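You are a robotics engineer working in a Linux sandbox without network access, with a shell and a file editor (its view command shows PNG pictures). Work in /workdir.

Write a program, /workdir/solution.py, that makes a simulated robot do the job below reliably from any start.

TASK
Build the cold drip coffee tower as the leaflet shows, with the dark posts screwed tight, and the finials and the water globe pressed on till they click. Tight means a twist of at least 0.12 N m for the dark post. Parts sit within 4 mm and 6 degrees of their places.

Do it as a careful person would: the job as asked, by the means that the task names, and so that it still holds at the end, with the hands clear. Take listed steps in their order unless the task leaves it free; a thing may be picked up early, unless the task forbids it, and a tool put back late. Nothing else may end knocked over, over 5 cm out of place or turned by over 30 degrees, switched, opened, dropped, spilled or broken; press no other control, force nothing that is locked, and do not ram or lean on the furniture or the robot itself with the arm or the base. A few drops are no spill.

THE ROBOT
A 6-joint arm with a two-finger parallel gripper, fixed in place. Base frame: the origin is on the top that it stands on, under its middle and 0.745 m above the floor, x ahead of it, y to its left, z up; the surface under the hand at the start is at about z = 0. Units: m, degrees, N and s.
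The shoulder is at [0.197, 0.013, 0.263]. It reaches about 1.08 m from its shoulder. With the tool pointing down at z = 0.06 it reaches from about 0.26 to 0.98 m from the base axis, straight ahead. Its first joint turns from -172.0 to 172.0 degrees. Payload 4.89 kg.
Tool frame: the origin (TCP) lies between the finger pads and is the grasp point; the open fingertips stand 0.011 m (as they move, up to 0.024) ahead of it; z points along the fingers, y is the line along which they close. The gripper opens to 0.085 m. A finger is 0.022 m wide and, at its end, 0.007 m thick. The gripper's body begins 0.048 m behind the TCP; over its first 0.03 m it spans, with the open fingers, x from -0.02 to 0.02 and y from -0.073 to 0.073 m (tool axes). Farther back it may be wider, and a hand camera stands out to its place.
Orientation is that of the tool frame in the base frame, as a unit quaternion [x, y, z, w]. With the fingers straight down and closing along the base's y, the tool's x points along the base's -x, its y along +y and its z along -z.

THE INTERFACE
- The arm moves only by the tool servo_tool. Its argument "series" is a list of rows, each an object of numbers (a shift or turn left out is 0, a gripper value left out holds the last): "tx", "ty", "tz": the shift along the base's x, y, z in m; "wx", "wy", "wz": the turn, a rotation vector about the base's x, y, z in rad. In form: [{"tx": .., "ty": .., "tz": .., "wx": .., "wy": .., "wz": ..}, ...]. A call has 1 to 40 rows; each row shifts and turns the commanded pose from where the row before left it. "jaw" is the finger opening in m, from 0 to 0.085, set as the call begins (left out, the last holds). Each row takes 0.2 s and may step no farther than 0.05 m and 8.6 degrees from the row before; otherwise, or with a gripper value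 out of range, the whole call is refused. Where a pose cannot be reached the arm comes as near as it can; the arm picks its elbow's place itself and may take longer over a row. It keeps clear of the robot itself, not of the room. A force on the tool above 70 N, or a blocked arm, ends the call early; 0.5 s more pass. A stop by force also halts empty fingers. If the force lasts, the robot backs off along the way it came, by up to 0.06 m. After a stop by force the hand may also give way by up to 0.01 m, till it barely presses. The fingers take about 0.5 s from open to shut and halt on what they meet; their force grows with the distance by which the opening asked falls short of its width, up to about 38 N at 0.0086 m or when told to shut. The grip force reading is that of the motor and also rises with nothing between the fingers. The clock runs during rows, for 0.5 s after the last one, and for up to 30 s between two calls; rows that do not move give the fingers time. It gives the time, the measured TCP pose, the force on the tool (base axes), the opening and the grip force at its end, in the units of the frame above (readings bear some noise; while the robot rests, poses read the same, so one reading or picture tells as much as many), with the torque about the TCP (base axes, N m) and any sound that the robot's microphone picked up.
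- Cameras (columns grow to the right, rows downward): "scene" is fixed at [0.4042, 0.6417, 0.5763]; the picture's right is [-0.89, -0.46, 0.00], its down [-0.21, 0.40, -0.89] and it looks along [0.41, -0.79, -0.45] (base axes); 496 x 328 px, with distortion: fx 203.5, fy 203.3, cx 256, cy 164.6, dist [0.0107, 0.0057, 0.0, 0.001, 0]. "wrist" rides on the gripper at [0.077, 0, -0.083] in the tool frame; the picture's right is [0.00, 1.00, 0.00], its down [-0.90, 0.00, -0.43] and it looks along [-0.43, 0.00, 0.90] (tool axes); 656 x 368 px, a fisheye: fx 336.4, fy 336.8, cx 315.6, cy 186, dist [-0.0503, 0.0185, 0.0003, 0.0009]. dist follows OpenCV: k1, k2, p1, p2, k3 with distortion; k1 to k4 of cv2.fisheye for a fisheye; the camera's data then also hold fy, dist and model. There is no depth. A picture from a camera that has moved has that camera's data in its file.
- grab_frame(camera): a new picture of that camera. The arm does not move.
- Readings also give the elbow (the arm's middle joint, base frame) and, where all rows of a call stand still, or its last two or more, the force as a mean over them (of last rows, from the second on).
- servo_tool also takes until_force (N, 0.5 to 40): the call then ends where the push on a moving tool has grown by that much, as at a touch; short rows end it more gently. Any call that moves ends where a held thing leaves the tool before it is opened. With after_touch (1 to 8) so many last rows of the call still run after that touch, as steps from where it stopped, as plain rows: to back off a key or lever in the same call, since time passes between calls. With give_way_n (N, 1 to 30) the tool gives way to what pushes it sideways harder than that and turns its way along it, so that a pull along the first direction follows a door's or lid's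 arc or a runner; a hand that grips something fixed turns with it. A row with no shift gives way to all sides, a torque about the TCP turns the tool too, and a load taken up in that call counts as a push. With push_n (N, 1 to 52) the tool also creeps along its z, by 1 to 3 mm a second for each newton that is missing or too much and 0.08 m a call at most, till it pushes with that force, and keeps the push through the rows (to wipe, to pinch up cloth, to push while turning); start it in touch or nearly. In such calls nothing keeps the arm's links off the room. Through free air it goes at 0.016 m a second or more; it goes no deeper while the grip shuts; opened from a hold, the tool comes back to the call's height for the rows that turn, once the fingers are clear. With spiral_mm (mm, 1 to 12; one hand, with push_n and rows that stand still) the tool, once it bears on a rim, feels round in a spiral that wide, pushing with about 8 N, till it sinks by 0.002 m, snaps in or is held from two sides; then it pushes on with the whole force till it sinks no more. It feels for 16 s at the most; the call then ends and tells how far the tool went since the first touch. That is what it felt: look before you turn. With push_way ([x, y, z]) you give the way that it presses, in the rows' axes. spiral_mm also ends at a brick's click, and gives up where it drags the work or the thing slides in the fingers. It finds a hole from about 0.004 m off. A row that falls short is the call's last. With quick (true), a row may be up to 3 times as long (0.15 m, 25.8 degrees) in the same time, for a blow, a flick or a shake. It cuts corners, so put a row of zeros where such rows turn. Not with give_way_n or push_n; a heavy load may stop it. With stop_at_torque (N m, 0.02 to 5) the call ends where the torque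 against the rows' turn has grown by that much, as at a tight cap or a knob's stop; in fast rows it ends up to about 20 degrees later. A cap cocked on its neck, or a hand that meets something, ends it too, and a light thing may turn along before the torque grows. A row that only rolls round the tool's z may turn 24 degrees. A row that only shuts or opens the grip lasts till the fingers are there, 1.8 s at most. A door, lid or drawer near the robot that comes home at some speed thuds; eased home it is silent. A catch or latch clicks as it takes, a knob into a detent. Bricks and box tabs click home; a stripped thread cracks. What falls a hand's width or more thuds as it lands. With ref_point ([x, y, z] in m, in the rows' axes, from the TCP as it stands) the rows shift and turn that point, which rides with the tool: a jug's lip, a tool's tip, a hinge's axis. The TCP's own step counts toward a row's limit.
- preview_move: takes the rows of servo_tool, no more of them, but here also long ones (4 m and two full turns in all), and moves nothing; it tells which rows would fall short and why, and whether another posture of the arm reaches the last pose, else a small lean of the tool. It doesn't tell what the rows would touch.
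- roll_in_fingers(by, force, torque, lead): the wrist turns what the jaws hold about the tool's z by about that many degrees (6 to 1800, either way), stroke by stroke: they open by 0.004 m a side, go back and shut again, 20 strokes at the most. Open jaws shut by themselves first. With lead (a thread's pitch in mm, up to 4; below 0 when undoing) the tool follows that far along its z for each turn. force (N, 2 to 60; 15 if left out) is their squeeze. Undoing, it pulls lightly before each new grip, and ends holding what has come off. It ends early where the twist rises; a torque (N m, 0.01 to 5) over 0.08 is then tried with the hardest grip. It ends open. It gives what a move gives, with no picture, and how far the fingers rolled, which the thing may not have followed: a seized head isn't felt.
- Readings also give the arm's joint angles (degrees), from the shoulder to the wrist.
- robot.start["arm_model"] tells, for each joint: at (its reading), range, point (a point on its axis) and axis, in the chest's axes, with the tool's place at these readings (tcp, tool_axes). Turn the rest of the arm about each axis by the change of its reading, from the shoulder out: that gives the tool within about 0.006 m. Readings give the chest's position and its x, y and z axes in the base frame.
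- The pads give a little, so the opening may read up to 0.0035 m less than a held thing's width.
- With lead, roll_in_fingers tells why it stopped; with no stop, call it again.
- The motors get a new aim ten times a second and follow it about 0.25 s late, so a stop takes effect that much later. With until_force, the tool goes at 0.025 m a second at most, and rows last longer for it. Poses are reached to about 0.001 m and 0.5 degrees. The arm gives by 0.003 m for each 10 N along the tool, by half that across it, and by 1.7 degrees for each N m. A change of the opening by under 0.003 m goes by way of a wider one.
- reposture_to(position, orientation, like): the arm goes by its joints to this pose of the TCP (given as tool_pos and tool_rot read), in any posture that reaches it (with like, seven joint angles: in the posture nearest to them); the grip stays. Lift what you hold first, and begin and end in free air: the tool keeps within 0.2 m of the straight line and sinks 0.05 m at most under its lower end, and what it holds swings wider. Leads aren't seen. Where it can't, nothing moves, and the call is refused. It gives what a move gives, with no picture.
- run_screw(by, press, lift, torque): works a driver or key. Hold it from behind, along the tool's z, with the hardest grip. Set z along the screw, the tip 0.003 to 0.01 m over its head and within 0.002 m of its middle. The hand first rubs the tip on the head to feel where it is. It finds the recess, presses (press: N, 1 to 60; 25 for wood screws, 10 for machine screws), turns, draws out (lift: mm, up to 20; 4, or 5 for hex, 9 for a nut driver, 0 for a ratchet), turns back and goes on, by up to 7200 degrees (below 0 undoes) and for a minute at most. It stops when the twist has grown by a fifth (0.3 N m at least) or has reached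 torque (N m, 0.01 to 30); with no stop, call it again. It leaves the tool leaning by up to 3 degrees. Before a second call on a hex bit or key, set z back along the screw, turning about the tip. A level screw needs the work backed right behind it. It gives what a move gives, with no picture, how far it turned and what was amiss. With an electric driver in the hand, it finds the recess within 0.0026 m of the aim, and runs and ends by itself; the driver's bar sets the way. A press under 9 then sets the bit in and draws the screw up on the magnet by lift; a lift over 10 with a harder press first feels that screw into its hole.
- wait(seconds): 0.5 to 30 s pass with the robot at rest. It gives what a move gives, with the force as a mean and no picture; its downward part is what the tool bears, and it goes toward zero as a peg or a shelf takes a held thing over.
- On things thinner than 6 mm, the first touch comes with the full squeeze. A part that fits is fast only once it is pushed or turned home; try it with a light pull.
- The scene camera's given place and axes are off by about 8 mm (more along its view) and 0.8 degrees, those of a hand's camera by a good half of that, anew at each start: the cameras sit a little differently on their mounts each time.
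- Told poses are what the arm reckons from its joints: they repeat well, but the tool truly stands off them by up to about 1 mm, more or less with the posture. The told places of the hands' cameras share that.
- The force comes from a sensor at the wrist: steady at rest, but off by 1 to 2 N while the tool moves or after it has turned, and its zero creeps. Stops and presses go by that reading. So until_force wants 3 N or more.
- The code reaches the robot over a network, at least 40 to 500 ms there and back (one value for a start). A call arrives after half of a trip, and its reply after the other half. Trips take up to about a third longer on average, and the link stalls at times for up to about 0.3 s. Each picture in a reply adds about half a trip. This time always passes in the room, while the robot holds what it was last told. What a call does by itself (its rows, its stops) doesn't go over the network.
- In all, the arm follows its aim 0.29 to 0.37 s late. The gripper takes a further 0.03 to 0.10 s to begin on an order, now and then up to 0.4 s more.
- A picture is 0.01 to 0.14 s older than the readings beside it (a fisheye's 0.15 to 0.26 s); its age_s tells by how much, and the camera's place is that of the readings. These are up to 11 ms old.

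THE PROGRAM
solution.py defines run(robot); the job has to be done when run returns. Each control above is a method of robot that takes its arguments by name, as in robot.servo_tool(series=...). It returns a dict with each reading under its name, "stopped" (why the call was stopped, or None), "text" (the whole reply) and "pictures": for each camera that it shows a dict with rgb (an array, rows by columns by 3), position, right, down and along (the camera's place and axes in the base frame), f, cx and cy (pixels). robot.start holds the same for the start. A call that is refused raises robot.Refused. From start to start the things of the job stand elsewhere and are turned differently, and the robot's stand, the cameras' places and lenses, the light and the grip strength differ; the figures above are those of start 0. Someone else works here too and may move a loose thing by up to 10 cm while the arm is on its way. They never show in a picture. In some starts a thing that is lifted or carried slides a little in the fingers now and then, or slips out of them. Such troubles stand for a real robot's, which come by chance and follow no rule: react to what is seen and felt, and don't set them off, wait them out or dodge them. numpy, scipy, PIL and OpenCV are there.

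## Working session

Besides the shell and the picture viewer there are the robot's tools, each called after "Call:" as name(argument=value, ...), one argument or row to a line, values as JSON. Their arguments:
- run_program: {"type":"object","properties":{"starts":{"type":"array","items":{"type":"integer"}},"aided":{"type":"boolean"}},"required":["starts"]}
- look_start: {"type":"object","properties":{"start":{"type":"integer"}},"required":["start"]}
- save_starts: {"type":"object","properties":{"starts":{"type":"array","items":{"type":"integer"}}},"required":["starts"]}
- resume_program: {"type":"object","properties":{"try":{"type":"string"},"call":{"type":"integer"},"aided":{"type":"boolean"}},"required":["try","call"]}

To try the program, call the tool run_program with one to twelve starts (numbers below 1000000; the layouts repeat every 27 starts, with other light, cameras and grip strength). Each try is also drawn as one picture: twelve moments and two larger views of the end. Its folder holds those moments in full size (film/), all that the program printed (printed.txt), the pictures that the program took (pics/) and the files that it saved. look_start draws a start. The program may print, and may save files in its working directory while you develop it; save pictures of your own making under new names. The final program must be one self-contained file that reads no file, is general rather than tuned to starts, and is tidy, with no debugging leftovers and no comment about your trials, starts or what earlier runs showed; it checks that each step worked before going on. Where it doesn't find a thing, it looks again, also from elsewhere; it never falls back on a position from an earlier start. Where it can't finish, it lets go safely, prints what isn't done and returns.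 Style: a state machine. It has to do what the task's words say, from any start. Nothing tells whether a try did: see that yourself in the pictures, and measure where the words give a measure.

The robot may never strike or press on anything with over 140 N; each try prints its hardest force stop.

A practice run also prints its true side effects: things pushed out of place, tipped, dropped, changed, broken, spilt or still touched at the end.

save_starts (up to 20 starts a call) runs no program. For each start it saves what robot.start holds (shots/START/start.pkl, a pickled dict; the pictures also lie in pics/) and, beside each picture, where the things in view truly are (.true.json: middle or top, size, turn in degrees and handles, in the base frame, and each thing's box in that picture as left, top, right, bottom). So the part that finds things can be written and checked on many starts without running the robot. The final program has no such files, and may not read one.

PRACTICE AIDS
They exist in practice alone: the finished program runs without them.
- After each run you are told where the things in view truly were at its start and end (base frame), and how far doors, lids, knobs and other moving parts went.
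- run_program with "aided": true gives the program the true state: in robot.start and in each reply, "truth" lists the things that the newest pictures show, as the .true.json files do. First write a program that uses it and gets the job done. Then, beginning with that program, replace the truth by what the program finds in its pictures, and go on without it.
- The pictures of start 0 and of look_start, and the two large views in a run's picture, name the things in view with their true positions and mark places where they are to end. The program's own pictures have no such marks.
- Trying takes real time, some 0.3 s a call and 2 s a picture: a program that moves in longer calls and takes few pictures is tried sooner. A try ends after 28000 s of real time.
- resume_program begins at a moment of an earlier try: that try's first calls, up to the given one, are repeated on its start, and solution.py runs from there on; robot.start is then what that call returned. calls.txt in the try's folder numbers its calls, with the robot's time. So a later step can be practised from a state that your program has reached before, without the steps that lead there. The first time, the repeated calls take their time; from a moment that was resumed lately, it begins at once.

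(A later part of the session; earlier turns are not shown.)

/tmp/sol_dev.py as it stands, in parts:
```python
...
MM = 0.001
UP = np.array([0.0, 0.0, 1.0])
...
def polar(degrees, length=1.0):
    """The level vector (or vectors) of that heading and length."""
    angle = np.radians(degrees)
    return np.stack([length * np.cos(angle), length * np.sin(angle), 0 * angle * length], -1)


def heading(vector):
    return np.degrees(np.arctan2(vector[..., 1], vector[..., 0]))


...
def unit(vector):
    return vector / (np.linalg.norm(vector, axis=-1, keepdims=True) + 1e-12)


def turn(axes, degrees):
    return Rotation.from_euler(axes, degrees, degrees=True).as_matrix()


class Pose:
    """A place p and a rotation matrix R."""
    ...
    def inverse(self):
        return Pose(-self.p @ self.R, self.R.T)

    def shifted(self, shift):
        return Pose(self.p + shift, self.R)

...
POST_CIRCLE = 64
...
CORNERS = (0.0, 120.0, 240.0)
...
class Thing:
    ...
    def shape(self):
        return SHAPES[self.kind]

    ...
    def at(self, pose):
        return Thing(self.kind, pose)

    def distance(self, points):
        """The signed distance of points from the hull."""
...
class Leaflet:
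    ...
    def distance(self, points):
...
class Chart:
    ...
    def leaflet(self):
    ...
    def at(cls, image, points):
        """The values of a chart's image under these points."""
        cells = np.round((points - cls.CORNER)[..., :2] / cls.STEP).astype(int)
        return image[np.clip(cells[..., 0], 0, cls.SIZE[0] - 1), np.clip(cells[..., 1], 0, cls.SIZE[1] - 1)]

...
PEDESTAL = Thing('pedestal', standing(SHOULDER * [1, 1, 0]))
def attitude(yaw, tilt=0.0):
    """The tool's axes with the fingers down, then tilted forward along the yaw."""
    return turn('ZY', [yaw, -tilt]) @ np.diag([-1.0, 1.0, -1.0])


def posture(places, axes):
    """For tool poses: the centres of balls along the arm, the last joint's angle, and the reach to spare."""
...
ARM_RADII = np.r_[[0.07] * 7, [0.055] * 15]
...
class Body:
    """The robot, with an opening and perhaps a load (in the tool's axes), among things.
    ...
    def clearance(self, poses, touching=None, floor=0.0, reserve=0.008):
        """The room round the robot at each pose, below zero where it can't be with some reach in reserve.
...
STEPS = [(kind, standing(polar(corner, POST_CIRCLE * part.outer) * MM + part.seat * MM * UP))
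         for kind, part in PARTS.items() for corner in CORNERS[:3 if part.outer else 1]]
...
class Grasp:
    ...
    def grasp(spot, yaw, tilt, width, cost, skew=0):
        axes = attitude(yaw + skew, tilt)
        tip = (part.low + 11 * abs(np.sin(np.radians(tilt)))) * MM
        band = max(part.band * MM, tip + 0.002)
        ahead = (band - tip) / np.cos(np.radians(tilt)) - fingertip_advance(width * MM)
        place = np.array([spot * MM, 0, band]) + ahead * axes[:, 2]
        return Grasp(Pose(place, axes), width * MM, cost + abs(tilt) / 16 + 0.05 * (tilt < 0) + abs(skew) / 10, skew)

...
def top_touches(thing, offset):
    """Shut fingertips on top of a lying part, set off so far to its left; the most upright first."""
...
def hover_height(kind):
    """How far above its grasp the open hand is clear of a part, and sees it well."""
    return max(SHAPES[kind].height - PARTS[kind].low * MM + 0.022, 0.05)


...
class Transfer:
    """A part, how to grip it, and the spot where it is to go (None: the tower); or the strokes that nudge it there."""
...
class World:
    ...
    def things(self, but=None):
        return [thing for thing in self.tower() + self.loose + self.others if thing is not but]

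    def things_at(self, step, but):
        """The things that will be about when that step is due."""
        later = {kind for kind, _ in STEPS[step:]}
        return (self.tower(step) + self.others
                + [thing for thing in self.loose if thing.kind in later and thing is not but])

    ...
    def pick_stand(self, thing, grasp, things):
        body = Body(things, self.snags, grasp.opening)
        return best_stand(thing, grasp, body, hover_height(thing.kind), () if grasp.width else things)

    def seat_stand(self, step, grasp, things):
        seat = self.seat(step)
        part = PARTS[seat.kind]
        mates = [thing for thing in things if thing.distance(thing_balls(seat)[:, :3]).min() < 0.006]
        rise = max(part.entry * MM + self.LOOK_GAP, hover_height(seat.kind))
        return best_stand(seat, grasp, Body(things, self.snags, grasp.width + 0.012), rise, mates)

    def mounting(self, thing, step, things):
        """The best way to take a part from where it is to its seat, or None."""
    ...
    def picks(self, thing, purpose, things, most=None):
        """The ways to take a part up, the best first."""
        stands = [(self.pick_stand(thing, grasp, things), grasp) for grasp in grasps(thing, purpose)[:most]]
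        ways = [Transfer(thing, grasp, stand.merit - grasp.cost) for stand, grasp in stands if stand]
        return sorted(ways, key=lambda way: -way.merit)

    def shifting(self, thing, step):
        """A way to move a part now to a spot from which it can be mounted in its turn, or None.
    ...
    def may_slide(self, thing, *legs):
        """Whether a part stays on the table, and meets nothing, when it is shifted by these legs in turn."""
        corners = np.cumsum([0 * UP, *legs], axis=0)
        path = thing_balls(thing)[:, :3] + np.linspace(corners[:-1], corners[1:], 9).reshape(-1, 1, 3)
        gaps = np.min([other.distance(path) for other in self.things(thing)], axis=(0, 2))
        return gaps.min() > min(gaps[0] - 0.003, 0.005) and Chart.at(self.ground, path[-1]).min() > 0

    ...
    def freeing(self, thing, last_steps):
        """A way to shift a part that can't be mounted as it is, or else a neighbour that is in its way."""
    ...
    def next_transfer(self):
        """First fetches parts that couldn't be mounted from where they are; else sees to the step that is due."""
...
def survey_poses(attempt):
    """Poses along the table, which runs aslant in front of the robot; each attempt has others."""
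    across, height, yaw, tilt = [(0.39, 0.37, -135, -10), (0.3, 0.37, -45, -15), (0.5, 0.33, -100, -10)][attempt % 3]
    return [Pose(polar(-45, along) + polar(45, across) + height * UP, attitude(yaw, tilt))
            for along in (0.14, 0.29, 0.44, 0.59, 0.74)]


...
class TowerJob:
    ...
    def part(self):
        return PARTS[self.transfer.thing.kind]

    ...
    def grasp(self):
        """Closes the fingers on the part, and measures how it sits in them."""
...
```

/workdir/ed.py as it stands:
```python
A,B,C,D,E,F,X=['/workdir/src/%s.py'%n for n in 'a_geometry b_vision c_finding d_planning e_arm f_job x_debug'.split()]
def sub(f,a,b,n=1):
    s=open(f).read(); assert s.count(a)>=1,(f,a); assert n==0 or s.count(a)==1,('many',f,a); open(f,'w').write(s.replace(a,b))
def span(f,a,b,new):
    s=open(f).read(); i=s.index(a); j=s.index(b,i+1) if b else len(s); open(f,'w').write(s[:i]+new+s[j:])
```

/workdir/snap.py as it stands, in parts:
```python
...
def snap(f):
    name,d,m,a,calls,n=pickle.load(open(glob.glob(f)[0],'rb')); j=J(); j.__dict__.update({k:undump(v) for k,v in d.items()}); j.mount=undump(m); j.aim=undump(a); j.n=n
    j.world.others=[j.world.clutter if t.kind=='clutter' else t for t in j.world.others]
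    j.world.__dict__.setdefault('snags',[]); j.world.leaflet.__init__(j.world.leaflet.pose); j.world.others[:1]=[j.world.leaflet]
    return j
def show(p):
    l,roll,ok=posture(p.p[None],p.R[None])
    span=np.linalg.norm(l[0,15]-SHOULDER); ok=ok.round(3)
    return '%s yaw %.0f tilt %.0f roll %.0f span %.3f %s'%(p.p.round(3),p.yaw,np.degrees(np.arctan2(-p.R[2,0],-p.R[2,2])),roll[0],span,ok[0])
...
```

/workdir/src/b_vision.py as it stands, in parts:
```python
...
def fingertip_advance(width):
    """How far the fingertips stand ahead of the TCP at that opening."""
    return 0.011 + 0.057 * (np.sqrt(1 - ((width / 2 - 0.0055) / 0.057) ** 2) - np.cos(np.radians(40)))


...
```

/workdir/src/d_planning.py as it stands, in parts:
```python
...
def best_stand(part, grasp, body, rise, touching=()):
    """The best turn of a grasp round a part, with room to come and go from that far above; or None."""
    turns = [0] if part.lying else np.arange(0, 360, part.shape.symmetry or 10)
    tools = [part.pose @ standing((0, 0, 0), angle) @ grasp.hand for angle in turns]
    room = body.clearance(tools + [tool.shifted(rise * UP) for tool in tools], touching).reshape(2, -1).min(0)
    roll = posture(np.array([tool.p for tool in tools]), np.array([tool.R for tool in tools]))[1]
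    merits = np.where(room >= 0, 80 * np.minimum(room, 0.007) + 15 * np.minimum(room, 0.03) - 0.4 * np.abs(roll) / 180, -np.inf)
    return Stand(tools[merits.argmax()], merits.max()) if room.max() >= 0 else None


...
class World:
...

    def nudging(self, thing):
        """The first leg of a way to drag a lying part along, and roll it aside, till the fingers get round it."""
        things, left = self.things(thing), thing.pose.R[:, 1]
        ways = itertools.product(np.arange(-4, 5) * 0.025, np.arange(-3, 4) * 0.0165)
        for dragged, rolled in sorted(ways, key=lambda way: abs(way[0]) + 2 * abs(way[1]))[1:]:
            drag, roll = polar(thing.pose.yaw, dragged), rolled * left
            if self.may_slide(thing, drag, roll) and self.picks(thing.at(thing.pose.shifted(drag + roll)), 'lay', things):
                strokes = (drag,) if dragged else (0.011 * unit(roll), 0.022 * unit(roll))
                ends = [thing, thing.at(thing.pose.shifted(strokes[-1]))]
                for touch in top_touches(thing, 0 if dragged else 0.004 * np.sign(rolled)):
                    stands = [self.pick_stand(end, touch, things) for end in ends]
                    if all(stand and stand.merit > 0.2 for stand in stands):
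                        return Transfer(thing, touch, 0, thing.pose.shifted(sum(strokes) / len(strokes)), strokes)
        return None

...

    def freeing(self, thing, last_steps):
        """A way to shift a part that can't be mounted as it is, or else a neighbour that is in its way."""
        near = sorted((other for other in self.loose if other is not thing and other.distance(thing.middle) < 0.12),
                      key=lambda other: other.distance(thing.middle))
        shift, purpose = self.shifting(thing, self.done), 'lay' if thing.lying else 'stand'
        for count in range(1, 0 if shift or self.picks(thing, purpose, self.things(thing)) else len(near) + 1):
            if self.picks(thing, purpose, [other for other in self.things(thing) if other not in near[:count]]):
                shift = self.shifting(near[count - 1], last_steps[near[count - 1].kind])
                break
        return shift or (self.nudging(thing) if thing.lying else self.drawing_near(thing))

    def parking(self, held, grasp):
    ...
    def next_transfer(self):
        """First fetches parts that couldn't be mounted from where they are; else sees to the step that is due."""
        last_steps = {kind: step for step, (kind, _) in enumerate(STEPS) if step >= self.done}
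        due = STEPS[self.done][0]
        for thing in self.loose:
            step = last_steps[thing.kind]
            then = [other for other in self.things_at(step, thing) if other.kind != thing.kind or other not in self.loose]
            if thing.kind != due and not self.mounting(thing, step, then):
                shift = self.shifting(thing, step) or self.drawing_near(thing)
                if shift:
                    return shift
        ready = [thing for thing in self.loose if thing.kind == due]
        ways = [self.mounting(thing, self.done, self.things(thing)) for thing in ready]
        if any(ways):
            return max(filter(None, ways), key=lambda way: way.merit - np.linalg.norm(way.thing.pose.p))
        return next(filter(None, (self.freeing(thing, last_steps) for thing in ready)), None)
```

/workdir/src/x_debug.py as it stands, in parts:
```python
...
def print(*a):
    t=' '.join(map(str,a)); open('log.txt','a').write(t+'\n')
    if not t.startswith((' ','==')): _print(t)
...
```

```bash
cd /workdir; grep -n -B12 -A8 "valve plate is not seen" runs/026_start4/log.txt | cut -c1-200; cat /tmp/tl0.txt /tmp/tl1.txt | cut -c1-220 | head -90; cat tl.py
```

```text
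59-   ! roll_in_fingers None the twist at the wrist rose to the torque asked for 385.0 [0.1, 0.2, 0.0] 0.0336
60-    fit v39 base x4 dof3 score 0.83 n915 d[-0.1 -0.8 0.0] r[0.0 0.0 0.1] err[0.0 0.9 -4.5]
61-    fit v39 dark post x1 dof3 score 0.59 n206 d[-0.5 -0.2 0.2] r[0.0 0.0 0.0] err[-0.5 0.5 0.2]
62-== step 2 valve plate [0.990 -0.373 0.000] tilt 0 skew 0 spot [0.944 -0.354 0.000] lean 0  call 162 t 492.5
63-    fit v40 valve plate x1 dof3 score 0.93 n318 d[0.0 -1.1 0.0] r[0.0 0.0 0.0] 
64-    fit v40 valve plate x1 dof3 score 0.93 n318 d[0.0 -1.1 0.0] r[0.0 0.0 0.0] 
65-    feel 3 from [-0.0 0.0 15.1] to [0.4 0.6 3.2] F [0.3, 0.0, -0.1] w 0.0
66-   ! servo_tool None stopped in row 10: the arm was blocked (forearm on something outside); the commanded pose is now the measured one  [0.5, 0.3, -0.7] 0.0
67-    wipe [-46.4 18.6 0.0] went [-8.7 1.8 15.3] F [0.1, 0.0, -0.6] None
68-    nudged ['[-46.4 18.6 0.0]']
69-    fit v41 valve plate x1 dof3 score 0.01 n299 d[-2.3 0.3 0.0] r[0.0 0.0 -3.4] 
70-    fit v41 valve plate x1 dof3 score 0.00 n297 d[-4.1 1.2 0.0] r[0.0 0.0 -1.0] 
71:CHECK: the valve plate is not seen as it was
72-   RECOVER call 175 t 516.4
73-   SURVEY call 176 t 518.2
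74-    fit v42 base x4 dof3 score 0.71 n4282 d[0.7 -1.8 0.0] r[0.0 0.0 -1.4] err[-0.8 0.7 -4.5]
75-   found 16 of 16 [] [] mount [5.0 3.5 6.9]
76-== step 2 dark post [0.846 -0.377 0.020] tilt -0 skew 0   call 193 t 539.5
77-    fit v47 dark post x1 dof2 score 0.74 n207 d[-0.2 0.2 0.0] r[0.0 0.0 0.0] err[-0.0 1.0 0.0]
78-    fit v47 dark post x1 dof2 score 0.74 n207 d[-0.2 0.2 0.0] r[0.0 0.0 0.0] err[-0.0 1.0 0.0]
79-    feel 6 from [0.8 0.9 64.2] to [0.7 1.1 0.3] F [0.3, 0.1, 0.3] w 0.0441
0 dark post [ 0.78 -0.27  0.01] r0.77 rel-47 cu 4 2s stand t24>-66 m0.3/0.9 | mount t-0>-0 m1.0/1.0
0 glass [0.42 0.23 0.03] r0.43 rel-21 cu 4 0s mount t-66>24 m0.8/1.0
0 pale post [ 0.72 -0.4   0.03] r0.77 rel62 cu 4 3s stand t30>-60 m0.4/0.9 | mount t-0>-0 m1.0/0.9
0 pale post [ 0.76 -0.46  0.03] r0.84 rel39 cu 4 4s lay t12>12 m0.1/0.8 | mount t-48>42 m0.5/0.9
0 valve [ 0.91 -0.4   0.03] r0.94 rel-46 cu 4 16s nudge1 | nudge1 | nudge1 | nudge1 | nudge1 | nudge1 | nudge1
2 dark post [ 0.81 -0.35  0.01] r0.82 rel58 cu 4 3s stand t12>-78 m0.7/1.0 | mount t-0>-0 m1.0/1.0
2 carafe [ 0.53 -0.1   0.04] r0.48 rel-107 cu 4 2s lay t-12>-12 m0.8/1.0 | stand t-42>48 m0.3/0.9 | mount t-0>-0 m1.0/0.4
2 filter [0.47 0.26 0.02] r0.48 rel152 cu 4 2s lay t-18>-18 m0.7/1.0 | stand t36>-76 m0.7/0.9 | mount t-0>-0 m1.0/0.7
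2 finial [0.57 0.07 0.01] r0.51 rel65 cu 4 0s mount t-60>30 m0.6/1.0
2 valve [0.66 0.02 0.03] r0.61 rel-52 cu 4 5s lay t-6>-58 m0.7/0.7 | mount t-36>32 m0.7/0.9
4 carafe [ 0.47 -0.11  0.04] r0.42 rel-56 cu 4 2s lay t18>18 m0.5/0.9 | mount t-66>24 m0.7/0.6
4 finial [0.59 0.06 0.01] r0.53 rel-32 cu 4 5s lay t-0>-0 m1.0/1.0 | mount t-60>30 m0.7/1.0
4 valve [ 0.77 -0.05  0.  ] r0.71 rel-178 cu 4 0s mount t36>-32 m0.6/0.9
4 globe [0.39 0.01 0.04] r0.33 rel-131 cu 4 5s mount t-66>20 m0.1/1.0
6 dark post [ 0.86 -0.37  0.01] r0.88 rel-99 cu 4 8s lay t-0>-0 m0.4/0.8 | stand t-66>24 m0.6/1.0 | mount t-0>-0 m1.0/1.0
6 pale post [ 0.66 -0.29  0.03] r0.66 rel-34 cu 4 28s stand t18>-72 m-0.1/0.9 | mount t-0>-0 m1.0/1.0
6 finial [0.49 0.12 0.01] r0.44 rel79 cu 4 5s mount t-60>30 m0.6/1.0
6 valve [ 0.79 -0.33  0.03] r0.80 rel65 cu 4 19s lay t-6>-58 m0.8/0.7 | mount t-48>20 m0.5/0.9
8 dark post [ 0.63 -0.27  0.01] r0.63 rel-51 cu 4 13s lay t12>12 m0.3/0.6 | stand t-60>30 m0.7/1.0 | mount t-0>-0 m1.0/1.0
8 dark post [ 0.91 -0.47  0.01] r0.97 rel95 cu 4 5s lay t12>12 m0.6/0.6 | stand t-60>30 m0.7/1.0 | mount t-0>-0 m1.0/1.0
8 carafe [ 0.33 -0.12  0.04] r0.30 rel-104 cu 4 1s lay t-30>-30 m0.5/0.5 | mount t-66>24 m0.7/0.7
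8 glass [0.44 0.14 0.03] r0.40 rel45 cu 4 0s mount t-66>24 m0.7/1.0
8 pale post [ 0.73 -0.29  0.01] r0.73 rel-165 cu 4 4s lay t-30>-30 m0.6/0.8 | mount t-66>24 m0.6/1.0
8 finial [ 0.76 -0.01  0.01] r0.70 rel58 cu 4 0s mount t-60>30 m0.6/1.0
8 valve [ 0.6  -0.29  0.  ] r0.61 rel9 cu 4 0s mount t-54>14 m0.7/0.8
8 globe [0.32 0.04 0.02] r0.26 rel-68 cu 4 1s mount t-30>35 m0.9/1.0
10 dark post [ 0.74 -0.35  0.03] r0.77 rel-42 cu 4 8s lay t-6>-6 m-0.0/0.7 | stand t-66>24 m0.6/1.0 | mount t-0>-0 m1.0/1.0
10 glass [0.45 0.22 0.03] r0.45 rel-96 cu 4 0s mount t-48>42 m0.7/1.0
10 filter [0.62 0.1  0.02] r0.57 rel-173 cu 4 1s stand t36>-76 m0.1/0.8 | mount t-0>-0 m0.9/0.7
10 valve [ 0.71 -0.04  0.03] r0.65 rel112 cu 4 4s lay t-48>4 m0.6/0.7 | mount t-60>8 m0.7/0.7
10 globe [ 0.37 -0.05  0.03] r0.31 rel-174 cu 4 3s lay t-18>-18 m0.9/0.9 | mount t-66>3 m0.9/1.0
12 dark post [ 0.7  -0.38  0.01] r0.75 rel177 cu 4 2s stand t24>-66 m0.4/1.0 | mount t-0>-0 m1.0/1.0
12 dark post [ 0.67 -0.49  0.03] r0.78 rel83 cu 4 2s stand t-66>24 m0.6/1.0 | mount t-0>-0 m1.0/1.0
12 dark post [ 0.76 -0.46  0.01] r0.84 rel-3 cu 4 5s lay t6>6 m1.0/0.8 | stand t-60>30 m0.7/0.9 | mount t-0>-0 m1.0/1.0
12 carafe [ 0.45 -0.14  0.04] r0.41 rel-162 cu 4 1s lay t-6>-6 m0.9/0.8 | mount t-60>30 m0.9/0.6
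12 filter [0.55 0.02 0.02] r0.49 rel-33 cu 4 2s lay t0>0 m1.0/0.9 | stand t-66>46 m0.6/0.7 | mount t-0>-0 m1.0/0.7
12 pale post [ 0.62 -0.32  0.03] r0.65 rel-34 cu 4 3s stand t24>-66 m-0.1/1.0 | mount t-0>-0 m0.9/0.8
12 valve [ 0.92 -0.32  0.  ] r0.92 rel-39 cu 4 3s lay t18>18 m0.3/0.7 | mount t-36>32 m0.8/0.8
14 dark post [ 1.   -0.44  0.01] r1.03 rel-129 cu 3 5s lay t-18>-18 m0.5/0.5 | stand t-66>24 m0.6/1.0 | mount t-0>-0 m1.0/1.0
14 dark post [ 0.81 -0.25  0.01] r0.79 rel-143 cu 4 2s stand t12>-78 m0.6/1.0 | mount t-0>-0 m1.0/1.0
14 carafe [ 0.46 -0.05  0.04] r0.41 rel17 cu 4 0s mount t-66>24 m0.7/0.6
14 pale post [ 0.64 -0.38  0.01] r0.69 rel93 cu 4 4s lay t-0>-0 m0.5/0.9 | mount t-66>24 m0.6/0.9
14 finial [0.62 0.2  0.01] r0.59 rel-132 cu 4 0s mount t-60>30 m0.5/1.0
14 finial [0.32 0.12 0.01] r0.28 rel3 cu 4 2s lay t-18>-18 m0.7/0.9 | mount t-60>30 m0.7/1.0
14 valve [ 0.85 -0.28  0.03] r0.84 rel-131 cu 4 14s nudge1 | nudge1 | nudge1 | nudge1 | nudge1 | nudge1 | nudge1
1 dark post [ 0.79 -0.38  0.03] r0.82 rel128 cu 4 2s stand t-48>42 m0.1/1.0 | mount t-0>-0 m1.0/1.0
1 pale post [ 0.75 -0.36  0.03] r0.77 rel162 cu 4 3s stand t24>-66 m0.3/1.0 | mount t-0>-0 m0.9/0.8
1 pale post [ 0.74 -0.44  0.01] r0.81 rel-132 cu 4 13s nudge1 | nudge1 | lay t-18>-18 m0.6/0.5 | mount t-54>36 m0.5/0.9
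1 finial [0.59 0.12 0.01] r0.54 rel-98 cu 4 2s lay t-0>-0 m0.8/1.0 | mount t-60>30 m0.7/1.0
1 valve [ 0.91 -0.29  0.  ] r0.90 rel-130 cu 4 1s mount t24>-44 m0.7/0.9
3 dark post [ 0.97 -0.31  0.01] r0.96 rel-77 cu 4 5s lay t-0>0 m0.8/0.6 | stand t-66>24 m0.5/0.9 | mount t-0>-0 m1.0/1.0
3 carafe [ 0.49 -0.1   0.04] r0.44 rel119 cu 4 1s stand t12>-78 m-0.1/1.0 | mount t-0>-0 m0.9/0.4
3 glass [0.68 0.01 0.03] r0.62 rel32 cu 4 0s mount t-54>36 m0.9/1.0
3 pale post [ 0.71 -0.43  0.01] r0.78 rel-67 cu 4 10s nudge2 | lay t18>18 m0.2/0.8 | mount t-66>24 m0.6/1.0
3 finial [ 0.34 -0.15  0.01] r0.31 rel-159 cu 4 2s nudge1 | lay t-6>-6 m0.1/1.0 | mount t-54>36 m0.4/1.0
3 valve [0.65 0.02 0.03] r0.59 rel-160 cu 4 8s lay t-12>-64 m0.6/0.6 | mount t36>-32 m0.7/0.9
3 globe [0.59 0.01 0.05] r0.53 rel-157 cu 4 3s stand t36>-62 m0.9/1.0 | mount t-0>-0 m1.0/1.0
5 carafe [ 0.54 -0.06  0.04] r0.48 rel155 cu 4 2s stand t36>-54 m0.7/0.9 | mount t-0>-0 m1.0/0.4
5 filter [ 0.71 -0.08  0.02] r0.66 rel-2 cu 4 3s lay t-12>-12 m0.6/0.8 | stand t-66>46 m0.5/0.8 | mount t-0>-0 m1.0/0.7
5 pale post [ 0.74 -0.45  0.01] r0.82 rel-4 cu 4 73s lay t-12>-12 m0.1/0.7 | mount t-60>30 m0.6/0.9
5 finial [0.48 0.14 0.01] r0.44 rel55 cu 4 1s mount t-60>30 m0.6/1.0
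5 finial [0.5  0.23 0.01] r0.50 rel134 cu 4 12s lay t-0>-0 m0.7/1.0 | mount t-60>30 m0.7/1.0
5 valve [ 0.98 -0.24  0.03] r0.95 rel99 cu 4 10s nudge1 | nudge1 | lay t-4>-59 m0.3/0.0 | mount t-48>20 m-0.2/0.8
7 carafe [0.38 0.03 0.04] r0.32 rel-3 cu 4 2s stand t12>-78 m0.5/0.9 | mount t-0>-0 m1.0/0.4
7 glass [0.43 0.29 0.03] r0.47 rel54 cu 4 4s stand t12>-78 m0.3/0.9 | mount t-0>-0 m1.0/1.0
7 finial [0.45 0.16 0.01] r0.42 rel-6 cu 4 0s mount t-48>42 m0.3/1.0
7 valve [0.59 0.11 0.  ] r0.54 rel167 cu 4 0s mount t30>-38 m1.0/0.9
7 globe [0.22 0.1  0.02] r0.19 rel-95 cu 4 3s lay t-16>-16 m0.8/1.0 | mount t-60>0 m1.0/1.0
9 dark post [ 0.77 -0.37  0.03] r0.80 rel-118 cu 4 6s lay t18>18 m0.0/0.9 | stand t-60>30 m0.7/1.0 | mount t-0>-0 m1.0/1.0
9 glass [0.42 0.23 0.03] r0.42 rel-6 cu 4 1s mount t-66>24 m0.8/1.0
9 finial [ 0.49 -0.    0.01] r0.43 rel136 cu 4 2s stand t18>-72 m0.0/0.1 | mount t-0>-0 m1.0/1.0
9 valve [ 1.01 -0.21  0.03] r0.97 rel-142 cu 4 3s lay t-54>-2 m-0.3/0.2 | mount t-36>32 m0.8/0.8
11 dark post [ 0.75 -0.38  0.03] r0.79 rel61 cu 4 2s stand t24>-66 m0.4/0.9 | mount t-0>-0 m1.0/1.0
11 dark post [ 0.87 -0.11  0.01] r0.82 rel-137 cu 4 3s stand t24>-66 m0.5/0.9 | mount t-0>-0 m1.0/1.0
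11 carafe [ 0.4  -0.04  0.04] r0.35 rel112 cu 4 0s mount t-54>36 m0.6/0.2
11 glass [ 0.69 -0.02  0.03] r0.63 rel95 cu 4 0s mount t-60>30 m0.2/1.0
11 pale post [ 0.69 -0.31  0.01] r0.70 rel51 cu 4 3s stand t36>-54 m0.4/0.9 | mount t-0>-0 m1.0/0.9
11 finial [ 0.58 -0.04  0.01] r0.52 rel56 cu 4 0s mount t-60>30 m0.6/1.0
11 valve [ 0.51 -0.1   0.  ] r0.46 rel142 cu 4 0s mount t24>-44 m0.0/0.8
11 globe [0.49 0.02 0.03] r0.43 rel19 cu 4 1s mount t-66>12 m0.9/1.0
13 carafe [ 0.65 -0.    0.04] r0.59 rel-139 cu 4 1s stand t12>-78 m0.5/1.0 | mount t-0>-0 m1.0/0.4
13 glass [ 0.36 -0.09  0.03] r0.31 rel46 cu 4 1s stand t30>-60 m0.3/1.0 | mount t-0>-0 m1.0/1.0
13 pale post [ 0.77 -0.22  0.03] r0.74 rel-77 cu 4 3s stand t18>-72 m-0.1/0.9 | mount t-0>-0 m1.0/0.9
13 finial [0.55 0.09 0.01] r0.50 rel-103 cu 4 0s mount t-48>42 m0.6/1.0
13 finial [0.45 0.07 0.01] r0.40 rel-179 cu 4 2s stand t18>-72 m0.6/0.2 | mount t-0>-0 m1.0/1.0
13 valve [0.67 0.12 0.03] r0.62 rel140 cu 4 4s lay t12>-40 m0.9/0.7 | mount t-66>2 m0.6/0.7
from tp import *
import copy
def sim(n,rng):
    w0=loadworld(n); order=[]
    while w0.done<len(STEPS):
        t=w0.next_transfer()
        if t.spot: t.thing.pose=t.spot; continue
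        k=t.thing.kind
        if k in('finial','valve','pale post','dark post','filter','glass','carafe','globe') and (k in('valve',) or rng.random()<.4):
            w=copy.deepcopy(w0); th=w.loose[w0.loose.index(t.thing)]; others=w.things(th)
            for _ in range(200):
                lean={'valve':rng.choice([68,120]),'filter':112,'globe':rng.uniform(60,110)}.get(k,90); P=leaning((0,0,0),rng.uniform(0,360),lean)
                P=P.shifted(th.pose.p*[1,1,0]+rng.normal(0,.05 if 'post' in k else .02,3)*[1,1,0]-P(UP*th.shape.height/2)*[1,1,0])
                P=P.shifted(-P(th.shape.edges[:,:3])[:,2].min()*UP)
                if 'post' in k and min(o.distance(P(UP*.06)) for o in others if o.kind=='rack')<0: P=P.shifted(.0201*UP)
                if min(o.distance(P(th.shape.edges[::20,:3])).min() for o in others)>0 and Chart.at(w.ground,P.p)>0: break
            th.pose=P; w.loose=[o for o in w.loose if o.kind!=k or o is th or ('post' in k and rng.random()<0)]
            t0=time.time(); out=[]; at=Pose(w.base.pose.p+UP*.4,attitude(0)); cu=len(w.close_up_poses(th.middle,Body(w.things(),[],.085),.15 if 'post' in k else .09))
            for i in range(7):
                u=w.freeing(th,{k:i for i,(k,_) in enumerate(STEPS)}) if not (m:=w.mounting(th,w.done,w.things(th))) else m
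                if not u: out.append('STUCK '+str(sorted([(round(float(o.distance(th.pose(th.shape.edges[::9,:3])).min()),3),o.kind) for o in w.things(th)])[:2])+' picks %d'%len(w.picks(th,'lay',w.things(th)))); break
                if u.thing is not th: out.append('shift '+u.thing.kind); u.thing.pose=u.spot; continue
                if u.strokes: out.append('nudge%d'%len(u.strokes)); th.pose=u.spot; continue
                oth=w.things(th); pk=w.pick_stand(th,u.grasp,oth)
                if not Body(w.things(),[],u.grasp.opening).route(at,pk.tool.shifted(UP*hover_height(k)),0): out.append('NOROUTE-to')
                pl=w.pick_stand(th.at(u.spot),u.grasp,oth) if u.spot else w.seat_stand(w.done,u.grasp,oth)
                goal=pl.tool.shifted(UP*(w.LOOK_GAP+(0 if u.spot else PARTS[k].entry*MM)))
                if not Body(oth,[],u.grasp.width,th.at(u.grasp.hand.inverse())).route(pk.tool,goal,0): out.append('NOROUTE')
                at=pl.tool.shifted(UP*hover_height(k))
                out.append('%s t%.0f>%.0f m%.1f/%.1f'%('mount' if not u.spot else 'lay' if u.spot.lean>1 else 'stand',tilt(pk.tool.R),tilt(pl.tool.R),pk.merit,pl.merit))
                if not u.spot: break
                th.pose=u.spot
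            print(n,k,np.round(P.p,2),'r%.2f rel%.0f'%(np.linalg.norm(P.p[:2]-[.06,0]),wrap(P.yaw-heading(P.p-SHOULDER))),'cu',cu,'%.0fs'%(time.time()-t0),' | '.join(out),flush=True)
        w0.loose.remove(t.thing); w0.done+=1
for n in range(int(sys.argv[1]),15,2): sim(n,np.random.default_rng(n))
```

```bash
cd /workdir; grep -E "^==|^[A-Z]|found" runs/026_start4/log.txt | cut -c1-170 | head -20; sed -n 160,177p runs/026_start4/calls.txt; cat t31.py; cat > t40.py <<'E'
from snap import *
j=snap('runs/026_start4/s0162_APP*'); w=j.world; t=j.transfer
th=[x for x in w.loose if x.kind=='valve plate'][0]
st=w.pick_stand(th,t.grasp,w.things(th)); print(show(st.tool),st.merit, 'base',w.base.pose.p,'leaflet',w.leaflet.pose.p,w.leaflet.pose.yaw)
for s in (0,.25,.5,.75,1):
    p=st.tool.shifted(t.strokes[0]*s); links,roll,spare=posture(p.p[None],p.R[None])
    d=sorted((round(float((x.distance(links[0])-ARM_RADII).min()),3),int((x.distance(links[0])-ARM_RADII).argmin()),x.kind) for x in w.things(th))[:3]
    print(s,show(p),d,'lowest',(links[0,:,2]-ARM_RADII).min().round(3))
print(links[0].round(3))
E
python t40.py; ls runs/026_start4/film | head -20
```

```text
   found 18 of 18 [] [] mount [5.0 3.5 6.9]
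== step 0 dark post [0.765 -0.288 0.020] tilt -0 skew 0   call 31 t 40.3
APPROACH: the finial is no longer where it was
   found 18 of 18 [] [('finial', '[0.604 0.070 0.013]', 0, 0, 1.39)] mount [5.0 3.5 6.9]
   found 18 of 18 [] [('finial', '[0.604 0.070 0.013]', 0, 0, 1.39)] mount [5.0 3.5 6.9]
== step 0 dark post [0.765 -0.288 0.020] tilt -0 skew 0   call 64 t 104.3
== step 1 dark post [0.805 -0.332 0.020] tilt -0 skew 0   call 94 t 258.6
OWN DROP dark post
CARRY: the dark post is not in the fingers
   found 17 of 17 [] [('dark post', '[0.813 -0.319 0.079]', 0, 73, 1.2)] mount [5.0 3.5 6.9]
   found 17 of 17 [] [('dark post', '[0.813 -0.319 0.079]', 0, 109, 1.22)] mount [5.0 3.5 6.9]
== step 1 dark post [0.813 -0.319 0.020] tilt -0 skew 0   call 138 t 331.7
== step 2 valve plate [0.990 -0.373 0.000] tilt 0 skew 0 spot [0.944 -0.354 0.000] lean 0  call 162 t 492.5
CHECK: the valve plate is not seen as it was
   found 16 of 16 [] [] mount [5.0 3.5 6.9]
== step 2 dark post [0.846 -0.377 0.020] tilt -0 skew 0   call 193 t 539.5
== step 3 carafe [0.478 -0.116 0.000] tilt -0 skew 0   call 217 t 686.7
== step 4 ring plate [0.906 -0.248 0.000] tilt -0 skew 0   call 242 t 720.3
== step 5 glass [0.321 0.101 0.000] tilt -8 skew 0   call 268 t 758.1
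== step 6 filter [0.443 0.175 0.000] tilt -0 skew 0   call 292 t 793.1
160 491.4 s servo_tool
161 492.5 s wait
162 492.5 s grab_frame
163 494.8 s servo_tool
164 498.9 s servo_tool
165 500.4 s servo_tool
166 501.5 s wait
167 501.6 s grab_frame
168 503.3 s servo_tool
169 505.9 s servo_tool
170 509.2 s servo_tool
171 510.3 s wait
172 514.0 s servo_tool
173 515.4 s servo_tool
174 516.4 s wait
175 516.5 s grab_frame
176 518.2 s servo_tool
177 520.1 s servo_tool
from snap import *
def why(b,p,touch=None,floor=0):
    out=[]
    for t in [None]+b.things:
        bb=Body([t] if t else [],[],0); bb.balls,bb.ends,bb.hand=b.balls,b.ends,b.hand
        c=bb.clearance([p],touch,floor)[0]
        if c<.03: out.append((t.kind if t else 'self',round(float(c),3)))
    return sorted(out,key=lambda x:x[1])[:3]
if __name__=='__main__':
    j=snap('runs/024_start4/s0287_C*'); w=j.world; g=[t for t in w.loose if t.kind=='glass'][0]
    print([(o.kind,round(float(o.distance(thing_balls(g)[:,:3]).min()),3)) for o in w.things(g) if o.distance(g.middle)<.15])
    for pu in('mount','stand','lay'):
        G=grasps(g,pu); print(pu,len(G),len(w.picks(g,pu,w.things(g))))
        for gr in G[:4]: p=g.pose@gr.hand; print('   ',show(p),why(Body(w.things(g),[],gr.opening),p,()))
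    j=snap('runs/024_start17/s0589_S*'); w=j.world; b=Body(w.things(),[],.085); print(show(j.aim),why(b,j.aim),[show(p) for p in b.column(j.aim)])
    j=snap('runs/024_start17/s0587_S*'); print(show(j.aim))
    j=snap('runs/024_start12/s0629_R*'); print(show(j.aim), [show(s) for s in j.world.snags], show(j.stand))
    j=snap(sorted(glob.glob('runs/024_start12/s06[012]*_CARRY*'))[-1]); w=j.world; print(show(j.aim)); b=Body(w.things(),[],.028,j.load)
    st=w.seat_stand(w.done,Grasp(j.load.pose.inverse(),.028),w.things()).tool.shifted(UP*.052); print([show(p) for p in b.route(j.aim,st,0)])
[ 0.91  -0.367  0.03 ] yaw -132 tilt 0 roll 98 span 0.692 0.076 -0.2019003294615413 base [ 0.63903513 -0.19507865  0.        ] leaflet [ 0.56552386 -0.29749435  0.        ] 43.66093820727244
0 [ 0.91  -0.367  0.03 ] yaw -132 tilt 0 roll 98 span 0.692 0.076 [(0.004, 18, 'studs'), (0.005, 17, 'pale post'), (0.007, 13, 'dark post')] lowest 0.037
0.25 [ 0.898 -0.362  0.03 ] yaw -132 tilt 0 roll 98 span 0.680 0.076 [(0.002, 13, 'dark post'), (0.005, 18, 'studs'), (0.008, 16, 'leaflet')] lowest 0.037
0.5 [ 0.886 -0.358  0.03 ] yaw -132 tilt 0 roll 98 span 0.667 0.076 [(-0.001, 13, 'dark post'), (0.004, 16, 'leaflet'), (0.008, 19, 'studs')] lowest 0.037
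0.75 [ 0.875 -0.353  0.03 ] yaw -132 tilt 0 roll 97 span 0.655 0.077 [(-0.002, 13, 'dark post'), (-0.001, 16, 'leaflet'), (0.007, 19, 'dark post')] lowest 0.037
1 [ 0.863 -0.348  0.03 ] yaw -132 tilt 0 roll 97 span 0.643 0.077 [(-0.014, 17, 'dark post'), (-0.005, 16, 'leaflet'), (-0.003, 19, 'dark post')] lowest 0.037
[[ 0.301  0.022  0.339]
 [ 0.344 -0.002  0.358]
 [ 0.387 -0.026  0.377]
 [ 0.43  -0.051  0.396]
 [ 0.474 -0.075  0.415]
 [ 0.419 -0.172  0.415]
 [ 0.445 -0.126  0.415]
 [ 0.428 -0.2    0.382]
 [ 0.45  -0.213  0.346]
 [ 0.472 -0.225  0.31 ]
 [ 0.494 -0.237  0.273]
 [ 0.516 -0.25   0.237]
 [ 0.537 -0.262  0.201]
 [ 0.559 -0.274  0.164]
 [ 0.581 -0.287  0.128]
 [ 0.603 -0.299  0.092]
 [ 0.593 -0.316  0.092]
 [ 0.624 -0.261  0.092]
 [ 0.644 -0.227  0.092]
 [ 0.665 -0.188  0.092]
 [ 0.691 -0.203  0.132]
 [ 0.722 -0.221  0.18 ]]
00_0s.png
01_24s.png
02_75s.png
03_100s.png
04_132s.png
05_270s.png
06_443s.png
07_636s.png
08_800s.png
09_993s.png
10_1360s.png
11_1590s.png
```

```bash
cd /workdir; cat > lays.py <<'E'
from snap import *
import re,os
def first_worlds():
    out={}
    for d in sorted(glob.glob('runs/02[0-9]_start*')+glob.glob('runs/0[3-9]?_start*')):
        s=sorted(glob.glob(d+'/s00[0-9][0-9]_CHOOSE.pkl'))
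        if s: out[int(d.split('start')[1])%27]=s[0]
    return out
def world(n):
    w=snap(first_worlds()[n]).world; w.__dict__.setdefault('unsure',[]); return w
E
cat > t41.py <<'E'
from lays import *
F=first_worlds(); print(sorted(F))
for n in sorted(F)[int(sys.argv[1])::2]:
    w=world(n); last={k:i for i,(k,_) in enumerate(STEPS)}; o=[]
    for t in w.loose:
        st=last[t.kind]; then=[x for x in w.things_at(st,t) if x.kind!=t.kind or x not in w.loose]
        m=w.mounting(t,st,then)
        if not m: o.append('%s NONE r%.2f'%(t.kind,np.linalg.norm(t.pose.p-PEDESTAL.pose.p))); continue
        pk=w.pick_stand(t,m.grasp,then); b=Body(then,[],m.grasp.opening); room=b.clearance([pk.tool,pk.tool.shifted(hover_height(t.kind)*UP)],()).min()
        if room<.012 or m.grasp.cost>.4: o.append('%s room %.0f m%.2f c%.1f r%.2f'%(t.kind,room*1000,pk.merit,m.grasp.cost,np.linalg.norm(t.pose.p-PEDESTAL.pose.p)))
    print(n,' | '.join(o),flush=True)
E
(python t41.py 0 > /tmp/a.txt 2>&1 &); python t41.py 1 > /tmp/b.txt 2>&1; sleep 5; cat /tmp/a.txt /tmp/b.txt
```

```text
[0, 2, 3, 4, 5, 6, 7, 8, 9, 10, 11, 12, 13, 14, 15, 16, 17, 18, 19, 20, 21, 22, 23, 24, 25, 26]
Traceback (most recent call last):
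  File "/workdir/t41.py", line 4, in <module>
    w=world(n); last={k:i for i,(k,_) in enumerate(STEPS)}; o=[]
  File "/workdir/lays.py", line 10, in world
    w=snap(first_worlds()[n]).world; w.__dict__.setdefault('unsure',[]); return w
      ~~~~^^^^^^^^^^^^^^^^^^^
  File "/workdir/snap.py", line 12, in snap
    j.world.others=[j.world.clutter if t.kind=='clutter' else t for t in j.world.others]
                    ^^^^^^^^^^^^^^^
AttributeError: 'World' object has no attribute 'clutter'
[0, 2, 3, 4, 5, 6, 7, 8, 9, 10, 11, 12, 13, 14, 15, 16, 17, 18, 19, 20, 21, 22, 23, 24, 25, 26]
2 valve plate NONE r0.99 | finial room 7 m0.54 c0.5 r0.70 | dark post NONE r0.91
4 valve plate NONE r1.00 | finial room 22 m0.87 c0.5 r0.66 | valve room 26 m0.93 c1.0 r0.69 | glass room 33 m0.99 c0.6 r0.28
6 valve plate NONE r0.97 | globe room 40 m1.00 c0.6 r0.27
8 valve plate NONE r1.04 | finial room 9 m0.67 c1.0 r0.72 | carafe room 9 m0.68 c0.6 r0.29 | valve room 23 m0.84 c0.6 r0.64
10 valve plate NONE r0.98 | finial room 8 m0.66 c0.5 r0.61 | valve room 0 m0.03 c0.6 r0.65 | globe room 40 m0.98 c0.6 r0.25
12 valve plate NONE r0.93 | finial room 18 m0.83 c0.6 r0.30 | valve room 36 m1.01 c0.5 r0.91 | globe room 40 m1.00 c0.6 r0.27 | finial room 33 m1.01 c0.6 r0.27
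14 valve plate NONE r1.01 | finial room 7 m0.56 c1.0 r0.66 | finial room 33 m0.66 c0.5 r0.28 | valve room 31 m0.97 c0.6 r0.81 | dark post NONE r0.92
16 valve plate NONE r0.95 | lid room 12 m0.74 c0.0 r0.57 | finial room 33 m1.00 c0.6 r0.29 | finial room 29 m0.95 c1.6 r0.21 | valve room 12 m0.73 c0.6 r0.72 | globe room 35 m1.01 c0.6 r0.26
18 valve plate NONE r0.97 | finial room 16 m0.79 c0.5 r0.68 | finial room 16 m0.78 c1.0 r0.51 | lid room 40 m0.98 c0.6 r0.26
20 valve plate NONE r0.92 | globe NONE r0.24 | finial room 22 m0.89 c0.5 r0.45 | finial room 29 m0.93 c1.1 r0.25
22 valve plate NONE r1.01 | finial room 6 m0.48 c0.6 r0.27 | globe room 40 m1.01 c0.6 r0.26
24 valve plate NONE r1.04 | valve room 7 m0.60 c0.6 r0.82 | pale post room 30 m0.97 c0.5 r0.92 | globe room 40 m1.00 c0.6 r0.28 | dark post NONE r0.94
26 valve plate NONE r0.99 | valve room 9 m0.69 c0.6 r0.86 | dark post NONE r0.92 | globe room 14 m0.75 c0.6 r0.29 | pale post room 40 m1.01 c0.5 r0.91
```

```bash
cd /workdir; python - <<'E'
from ed import *
sub(D,"    turns = [0] if part.lying else","    turns = [0] if part.lying or not grasp.width else")
span(D,'    def nudging(self, thing):','    def freeing(','''    def may_stroke(self, thing, touch, stroke):
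        """Whether the arm has good room all along a stroke on a part."""
        stands = (self.pick_stand(thing.at(thing.pose.shifted(share * stroke)), touch, self.things(thing))
                  for share in (0, 0.5, 1))
        return all(stand and stand.merit > 0.25 for stand in stands)

    def nudging(self, thing):
        """The first leg of a way to drag a lying part along, and roll it aside, till the fingers get round it."""
        things, left = self.things(thing), thing.pose.R[:, 1]
        ways = itertools.product(np.arange(-4, 5) * 0.025, np.arange(-3, 4) * 0.0165)
        for dragged, rolled in sorted(ways, key=lambda way: abs(way[0]) + 2 * abs(way[1]))[1:]:
            drag, roll = polar(thing.pose.yaw, dragged), rolled * left
            there = thing.at(thing.pose.shifted(drag + roll))
            if self.may_slide(thing, drag, roll) and self.picks(there, 'lay', things):
                strokes = (drag,) if dragged else (0.011 * unit(roll), 0.022 * unit(roll))
                for touch in top_touches(thing, 0 if dragged else 0.004 * np.sign(rolled)):
                    if self.may_stroke(thing, touch, strokes[-1]):
                        return Transfer(thing, touch, 0, thing.pose.shifted(np.mean(strokes, axis=0)), strokes)
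        return None

    def drawing_near(self, thing):
        """A way to drag a plate that lies too far off for a grip toward the robot, or None."""
        way = unit((PEDESTAL.pose.p - thing.pose.p) * [1, 1, 0])
        edge = max(thing.pose(polar(CORNERS, POST_CIRCLE * MM) + thing.shape.height * UP), key=way.dot) + 0.006 * way
        for tilt, swing, side, aside in itertools.product((36, 42, 48, 54), (0, -20, 15), (1, -1), (0, -30, 30)):
            axes = attitude(heading(-way) + swing, tilt) @ turn('z', 90 * side)
            tool = Pose(edge + axes @ (0, 0.007 * side, -fingertip_advance(0)), axes)
            stroke = polar(heading(way) + aside, 0.05)
            touch = Grasp(thing.pose.inverse() @ tool, 0.0, spare=0.0)
            if self.may_stroke(thing, touch, stroke) and self.may_slide(thing, stroke):
                return Transfer(thing, touch, 0, thing.pose.shifted(stroke), (stroke,))
        return None

''')
sub(D,"        return shift or (self.nudging(thing) if thing.lying else self.drawing_near(thing))\n",
"""        if shift is None and 'plate' in thing.kind:
            return self.drawing_near(thing)
        return self.nudging(thing) if shift is None and thing.lying else shift
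""")
sub(D,"""                shift = self.shifting(thing, step) or self.drawing_near(thing)
""","""                out_of_reach = 'plate' in thing.kind and not self.picks(thing, 'stand', [])
                shift = self.drawing_near(thing) if out_of_reach else self.shifting(thing, step)
""")
sub('lays.py',"glob.glob('runs/02[0-9]_start*')","glob.glob('runs/02[1-9]_start*')")
E
cat t35.py; cat t17.py; cat sm.py; grep -E "^== .*valve plate" runs/026_start4/log.txt
```

```text
from t31 import *
import copy
j=snap('runs/022_start21/s0042*'); w=j.world
t=[t for t in w.loose if t.kind=='valve plate'][0]; t.pose=t.pose.shifted((.068,0,0))
while w.done<13:
    t0=time.time(); n=w.next_transfer()
    if not n: print('stuck'); break
    st=w.pick_stand(n.thing,n.grasp,w.things(n.thing)).tool
    print(w.done,n.thing.kind,n.strokes,n.spot and n.spot.p.round(3),show(st),'%.1f'%(time.time()-t0), bool(Body(w.things(),[],n.grasp.opening).route(survey_poses(0)[2],st.shifted(.05*UP),0)))
    if n.spot: n.thing.pose=n.spot
    else: w.loose.remove(n.thing); w.done+=1
from vw import *
for d in sorted(glob.glob('runs/02[01]_*')):
    fs=sorted(glob.glob(d+'/v*.pkl'))
    if pickle.load(open(fs[-1],'rb'))['done']<18: continue
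    print(d,end=' ')
    for f in fs:
        D=pickle.load(open(f,'rb'))
        if D['state']=='CHECK' and D['done'] in(4,5,12,16,18) and D['target'][0] in('valve plate','valve','lid','ring plate'):
            v=lv(d,int(f[-7:-4])); th=[t for t in v.things if t.kind not in('leaflet','clutter')]
            T={NAMES.get(t['name'],t['name']):true_pose(t)[1].p for t in D['truth']}
            k=D['target'][0]
            top=[t for t in th if t.kind==k][0]; base=th[0]
            if np.linalg.norm((top.pose.p-base.pose.p)[:2])>.02: continue
            a=fit([base],[v],freedoms(x=1.5,y=1.5),th); b=fit([top],[v],freedoms(x=1.5,y=1.5),[t for t in th if not t.shape.clear])
            est=(b.motion(top.pose.p)-a.motion(base.pose.p))[:2]*1000
            if 'base' in T and k in T: print('| %s n%d est%s true%s berr%s'%(k,a.points,np.round(est,1),np.round((T[k]-T['base'])[:2]*1000).astype(int),np.round((a.motion(base.pose.p)-T['base'])[:2]*1000,1)),end=' ')
    print()
import sys,glob,re,os
for d in sorted(glob.glob('runs/%s*'%sys.argv[1]),key=lambda d:int(re.findall(r'start(\d+)',d)[0])):
    f=d+'/log.txt' if os.path.exists(d+'/log.txt') else d+'/printed.txt'
    L=open(f).read().split('\n'); print('#####',d); cur='';pecks=0;out=[];low=[]
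    def flush():
        global pecks
        if pecks>1: out.append('%s:%d pecks'%(cur,pecks))
        pecks=0
    for l in L:
        if l.startswith('== step'):
            flush(); m=re.match(r'== step (\d+) ([a-z ]+) \[',l); cur=m[1]+' '+m[2]
            if 'spot' in l: out.append('shift '+m[2]+(' skew' if 'skew 0' not in l else ''))
        elif l.startswith('    feel 5'): pecks+=1
        elif 'SLID' in l: out.append('\n  '+cur+' '+l.strip()[:120])
        elif l.startswith('   !'):
            if 'snap' in l and 'force on the tool ch' in l or 'roll_in' in l and ('None None 10' in l or 'torque asked' in l): continue
            out.append('\n  '+cur+' '+l.strip()[:130])
        elif l.startswith('   found'): out.append(l.strip()[:200].replace('np.float32',''))
        elif l and not l.startswith((' ','==')): flush(); out.append('\n  '+cur+' >> '+l[:160])
        elif l.startswith('  File') : out.append('\n'+l)
        m=re.match(r'    fit v(\d+) ([a-z ]+) x\d+ dof\d score (\S+) n(\d+)',l)
        if m and float(m[3])<.45 and int(m[4])>0 and m[2]!='studs': low.append('v%s %s %s'%(m[1],m[2],m[3]))
    print(' | '.join(out)); 
    if low: print('  low:',', '.join(dict.fromkeys(low)))
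== step 2 valve plate [0.990 -0.373 0.000] tilt 0 skew 0 spot [0.944 -0.354 0.000] lean 0  call 162 t 492.5
== step 9 valve plate [1.082 -0.344 0.000] tilt -36 skew 0 spot [0.480 0.190 0.000] lean 0  call 408 t 979.3
== step 11 valve plate [0.480 0.189 0.000] tilt -0 skew 0   call 487 t 1096.2
```

```bash
cd /workdir; cat > t42.py <<'E'
from lays import *
from t31 import why
F=first_worlds()
for n in sorted(F)[int(sys.argv[1])::2]:
    w=world(n); o=[]; t0=time.time(); at=survey_poses(0)[2]
    for _ in range(40):
        if w.done==len(STEPS): break
        u=w.next_transfer()
        if not u: o.append('STUCK at %d'%w.done); break
        oth=w.things(u.thing); pk=w.pick_stand(u.thing,u.grasp,oth)
        if u.spot: o.append('%d:%s %s m%.2f'%(w.done,'DRAG' if u.strokes else 'shift',u.thing.kind,pk.merit)); u.thing.pose=u.spot
        else:
            pl=w.seat_stand(w.done,u.grasp,oth)
            if min(pk.merit,pl.merit)<.2: o.append('%d:%s low %.2f/%.2f'%(w.done,u.thing.kind,pk.merit,pl.merit))
            w.loose.remove(u.thing); w.done+=1
    print(n,'%.0fs'%(time.time()-t0),' | '.join(o),flush=True)
E
(timeout 570 python t42.py 0 > /tmp/a.txt 2>&1 &); timeout 560 python t42.py 1 > /tmp/b.txt 2>&1; sleep 5; cat /tmp/a.txt /tmp/b.txt
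```

```text
2 8s 0:shift valve plate m1.00 | 2:shift dark post m0.72
4 8s 5:shift valve plate m0.70
6 5s 0:shift valve plate m1.00
8 6s 0:shift valve plate m0.22
10 7s 0:shift valve plate m0.99 | 15:valve low 0.03/0.82
13 4s 0:shift valve plate m0.62
15 7s 5:shift valve plate m0.85
17 9s 0:shift valve plate m0.74 | 0:shift finial m0.84
19 6s 0:shift valve plate m0.24 | 0:shift valve m1.01
21 4s 0:shift valve plate m1.00
23 5s 0:shift valve plate m0.72
25 5s 0:shift valve plate m0.65
3 9s 0:shift valve plate m0.71 | 2:shift dark post m0.64
5 9s 0:shift valve plate m0.69 | 2:shift dark post m0.70 | 15:valve low -0.04/0.80
7 6s 
9 5s 0:shift valve plate m0.65
12 6s 0:shift valve plate m0.99
14 8s 0:shift valve plate m0.90 | 2:shift dark post m0.73
16 7s 0:shift valve plate m0.92
18 6s 0:shift valve plate m0.34
20 6s 0:shift valve plate m0.77 | 0:shift globe m0.09
22 5s 0:shift valve plate m0.84
24 9s 0:shift valve plate m0.80 | 2:shift dark post m0.62
26 8s 0:shift valve plate m0.93 | 2:shift dark post m0.67
```

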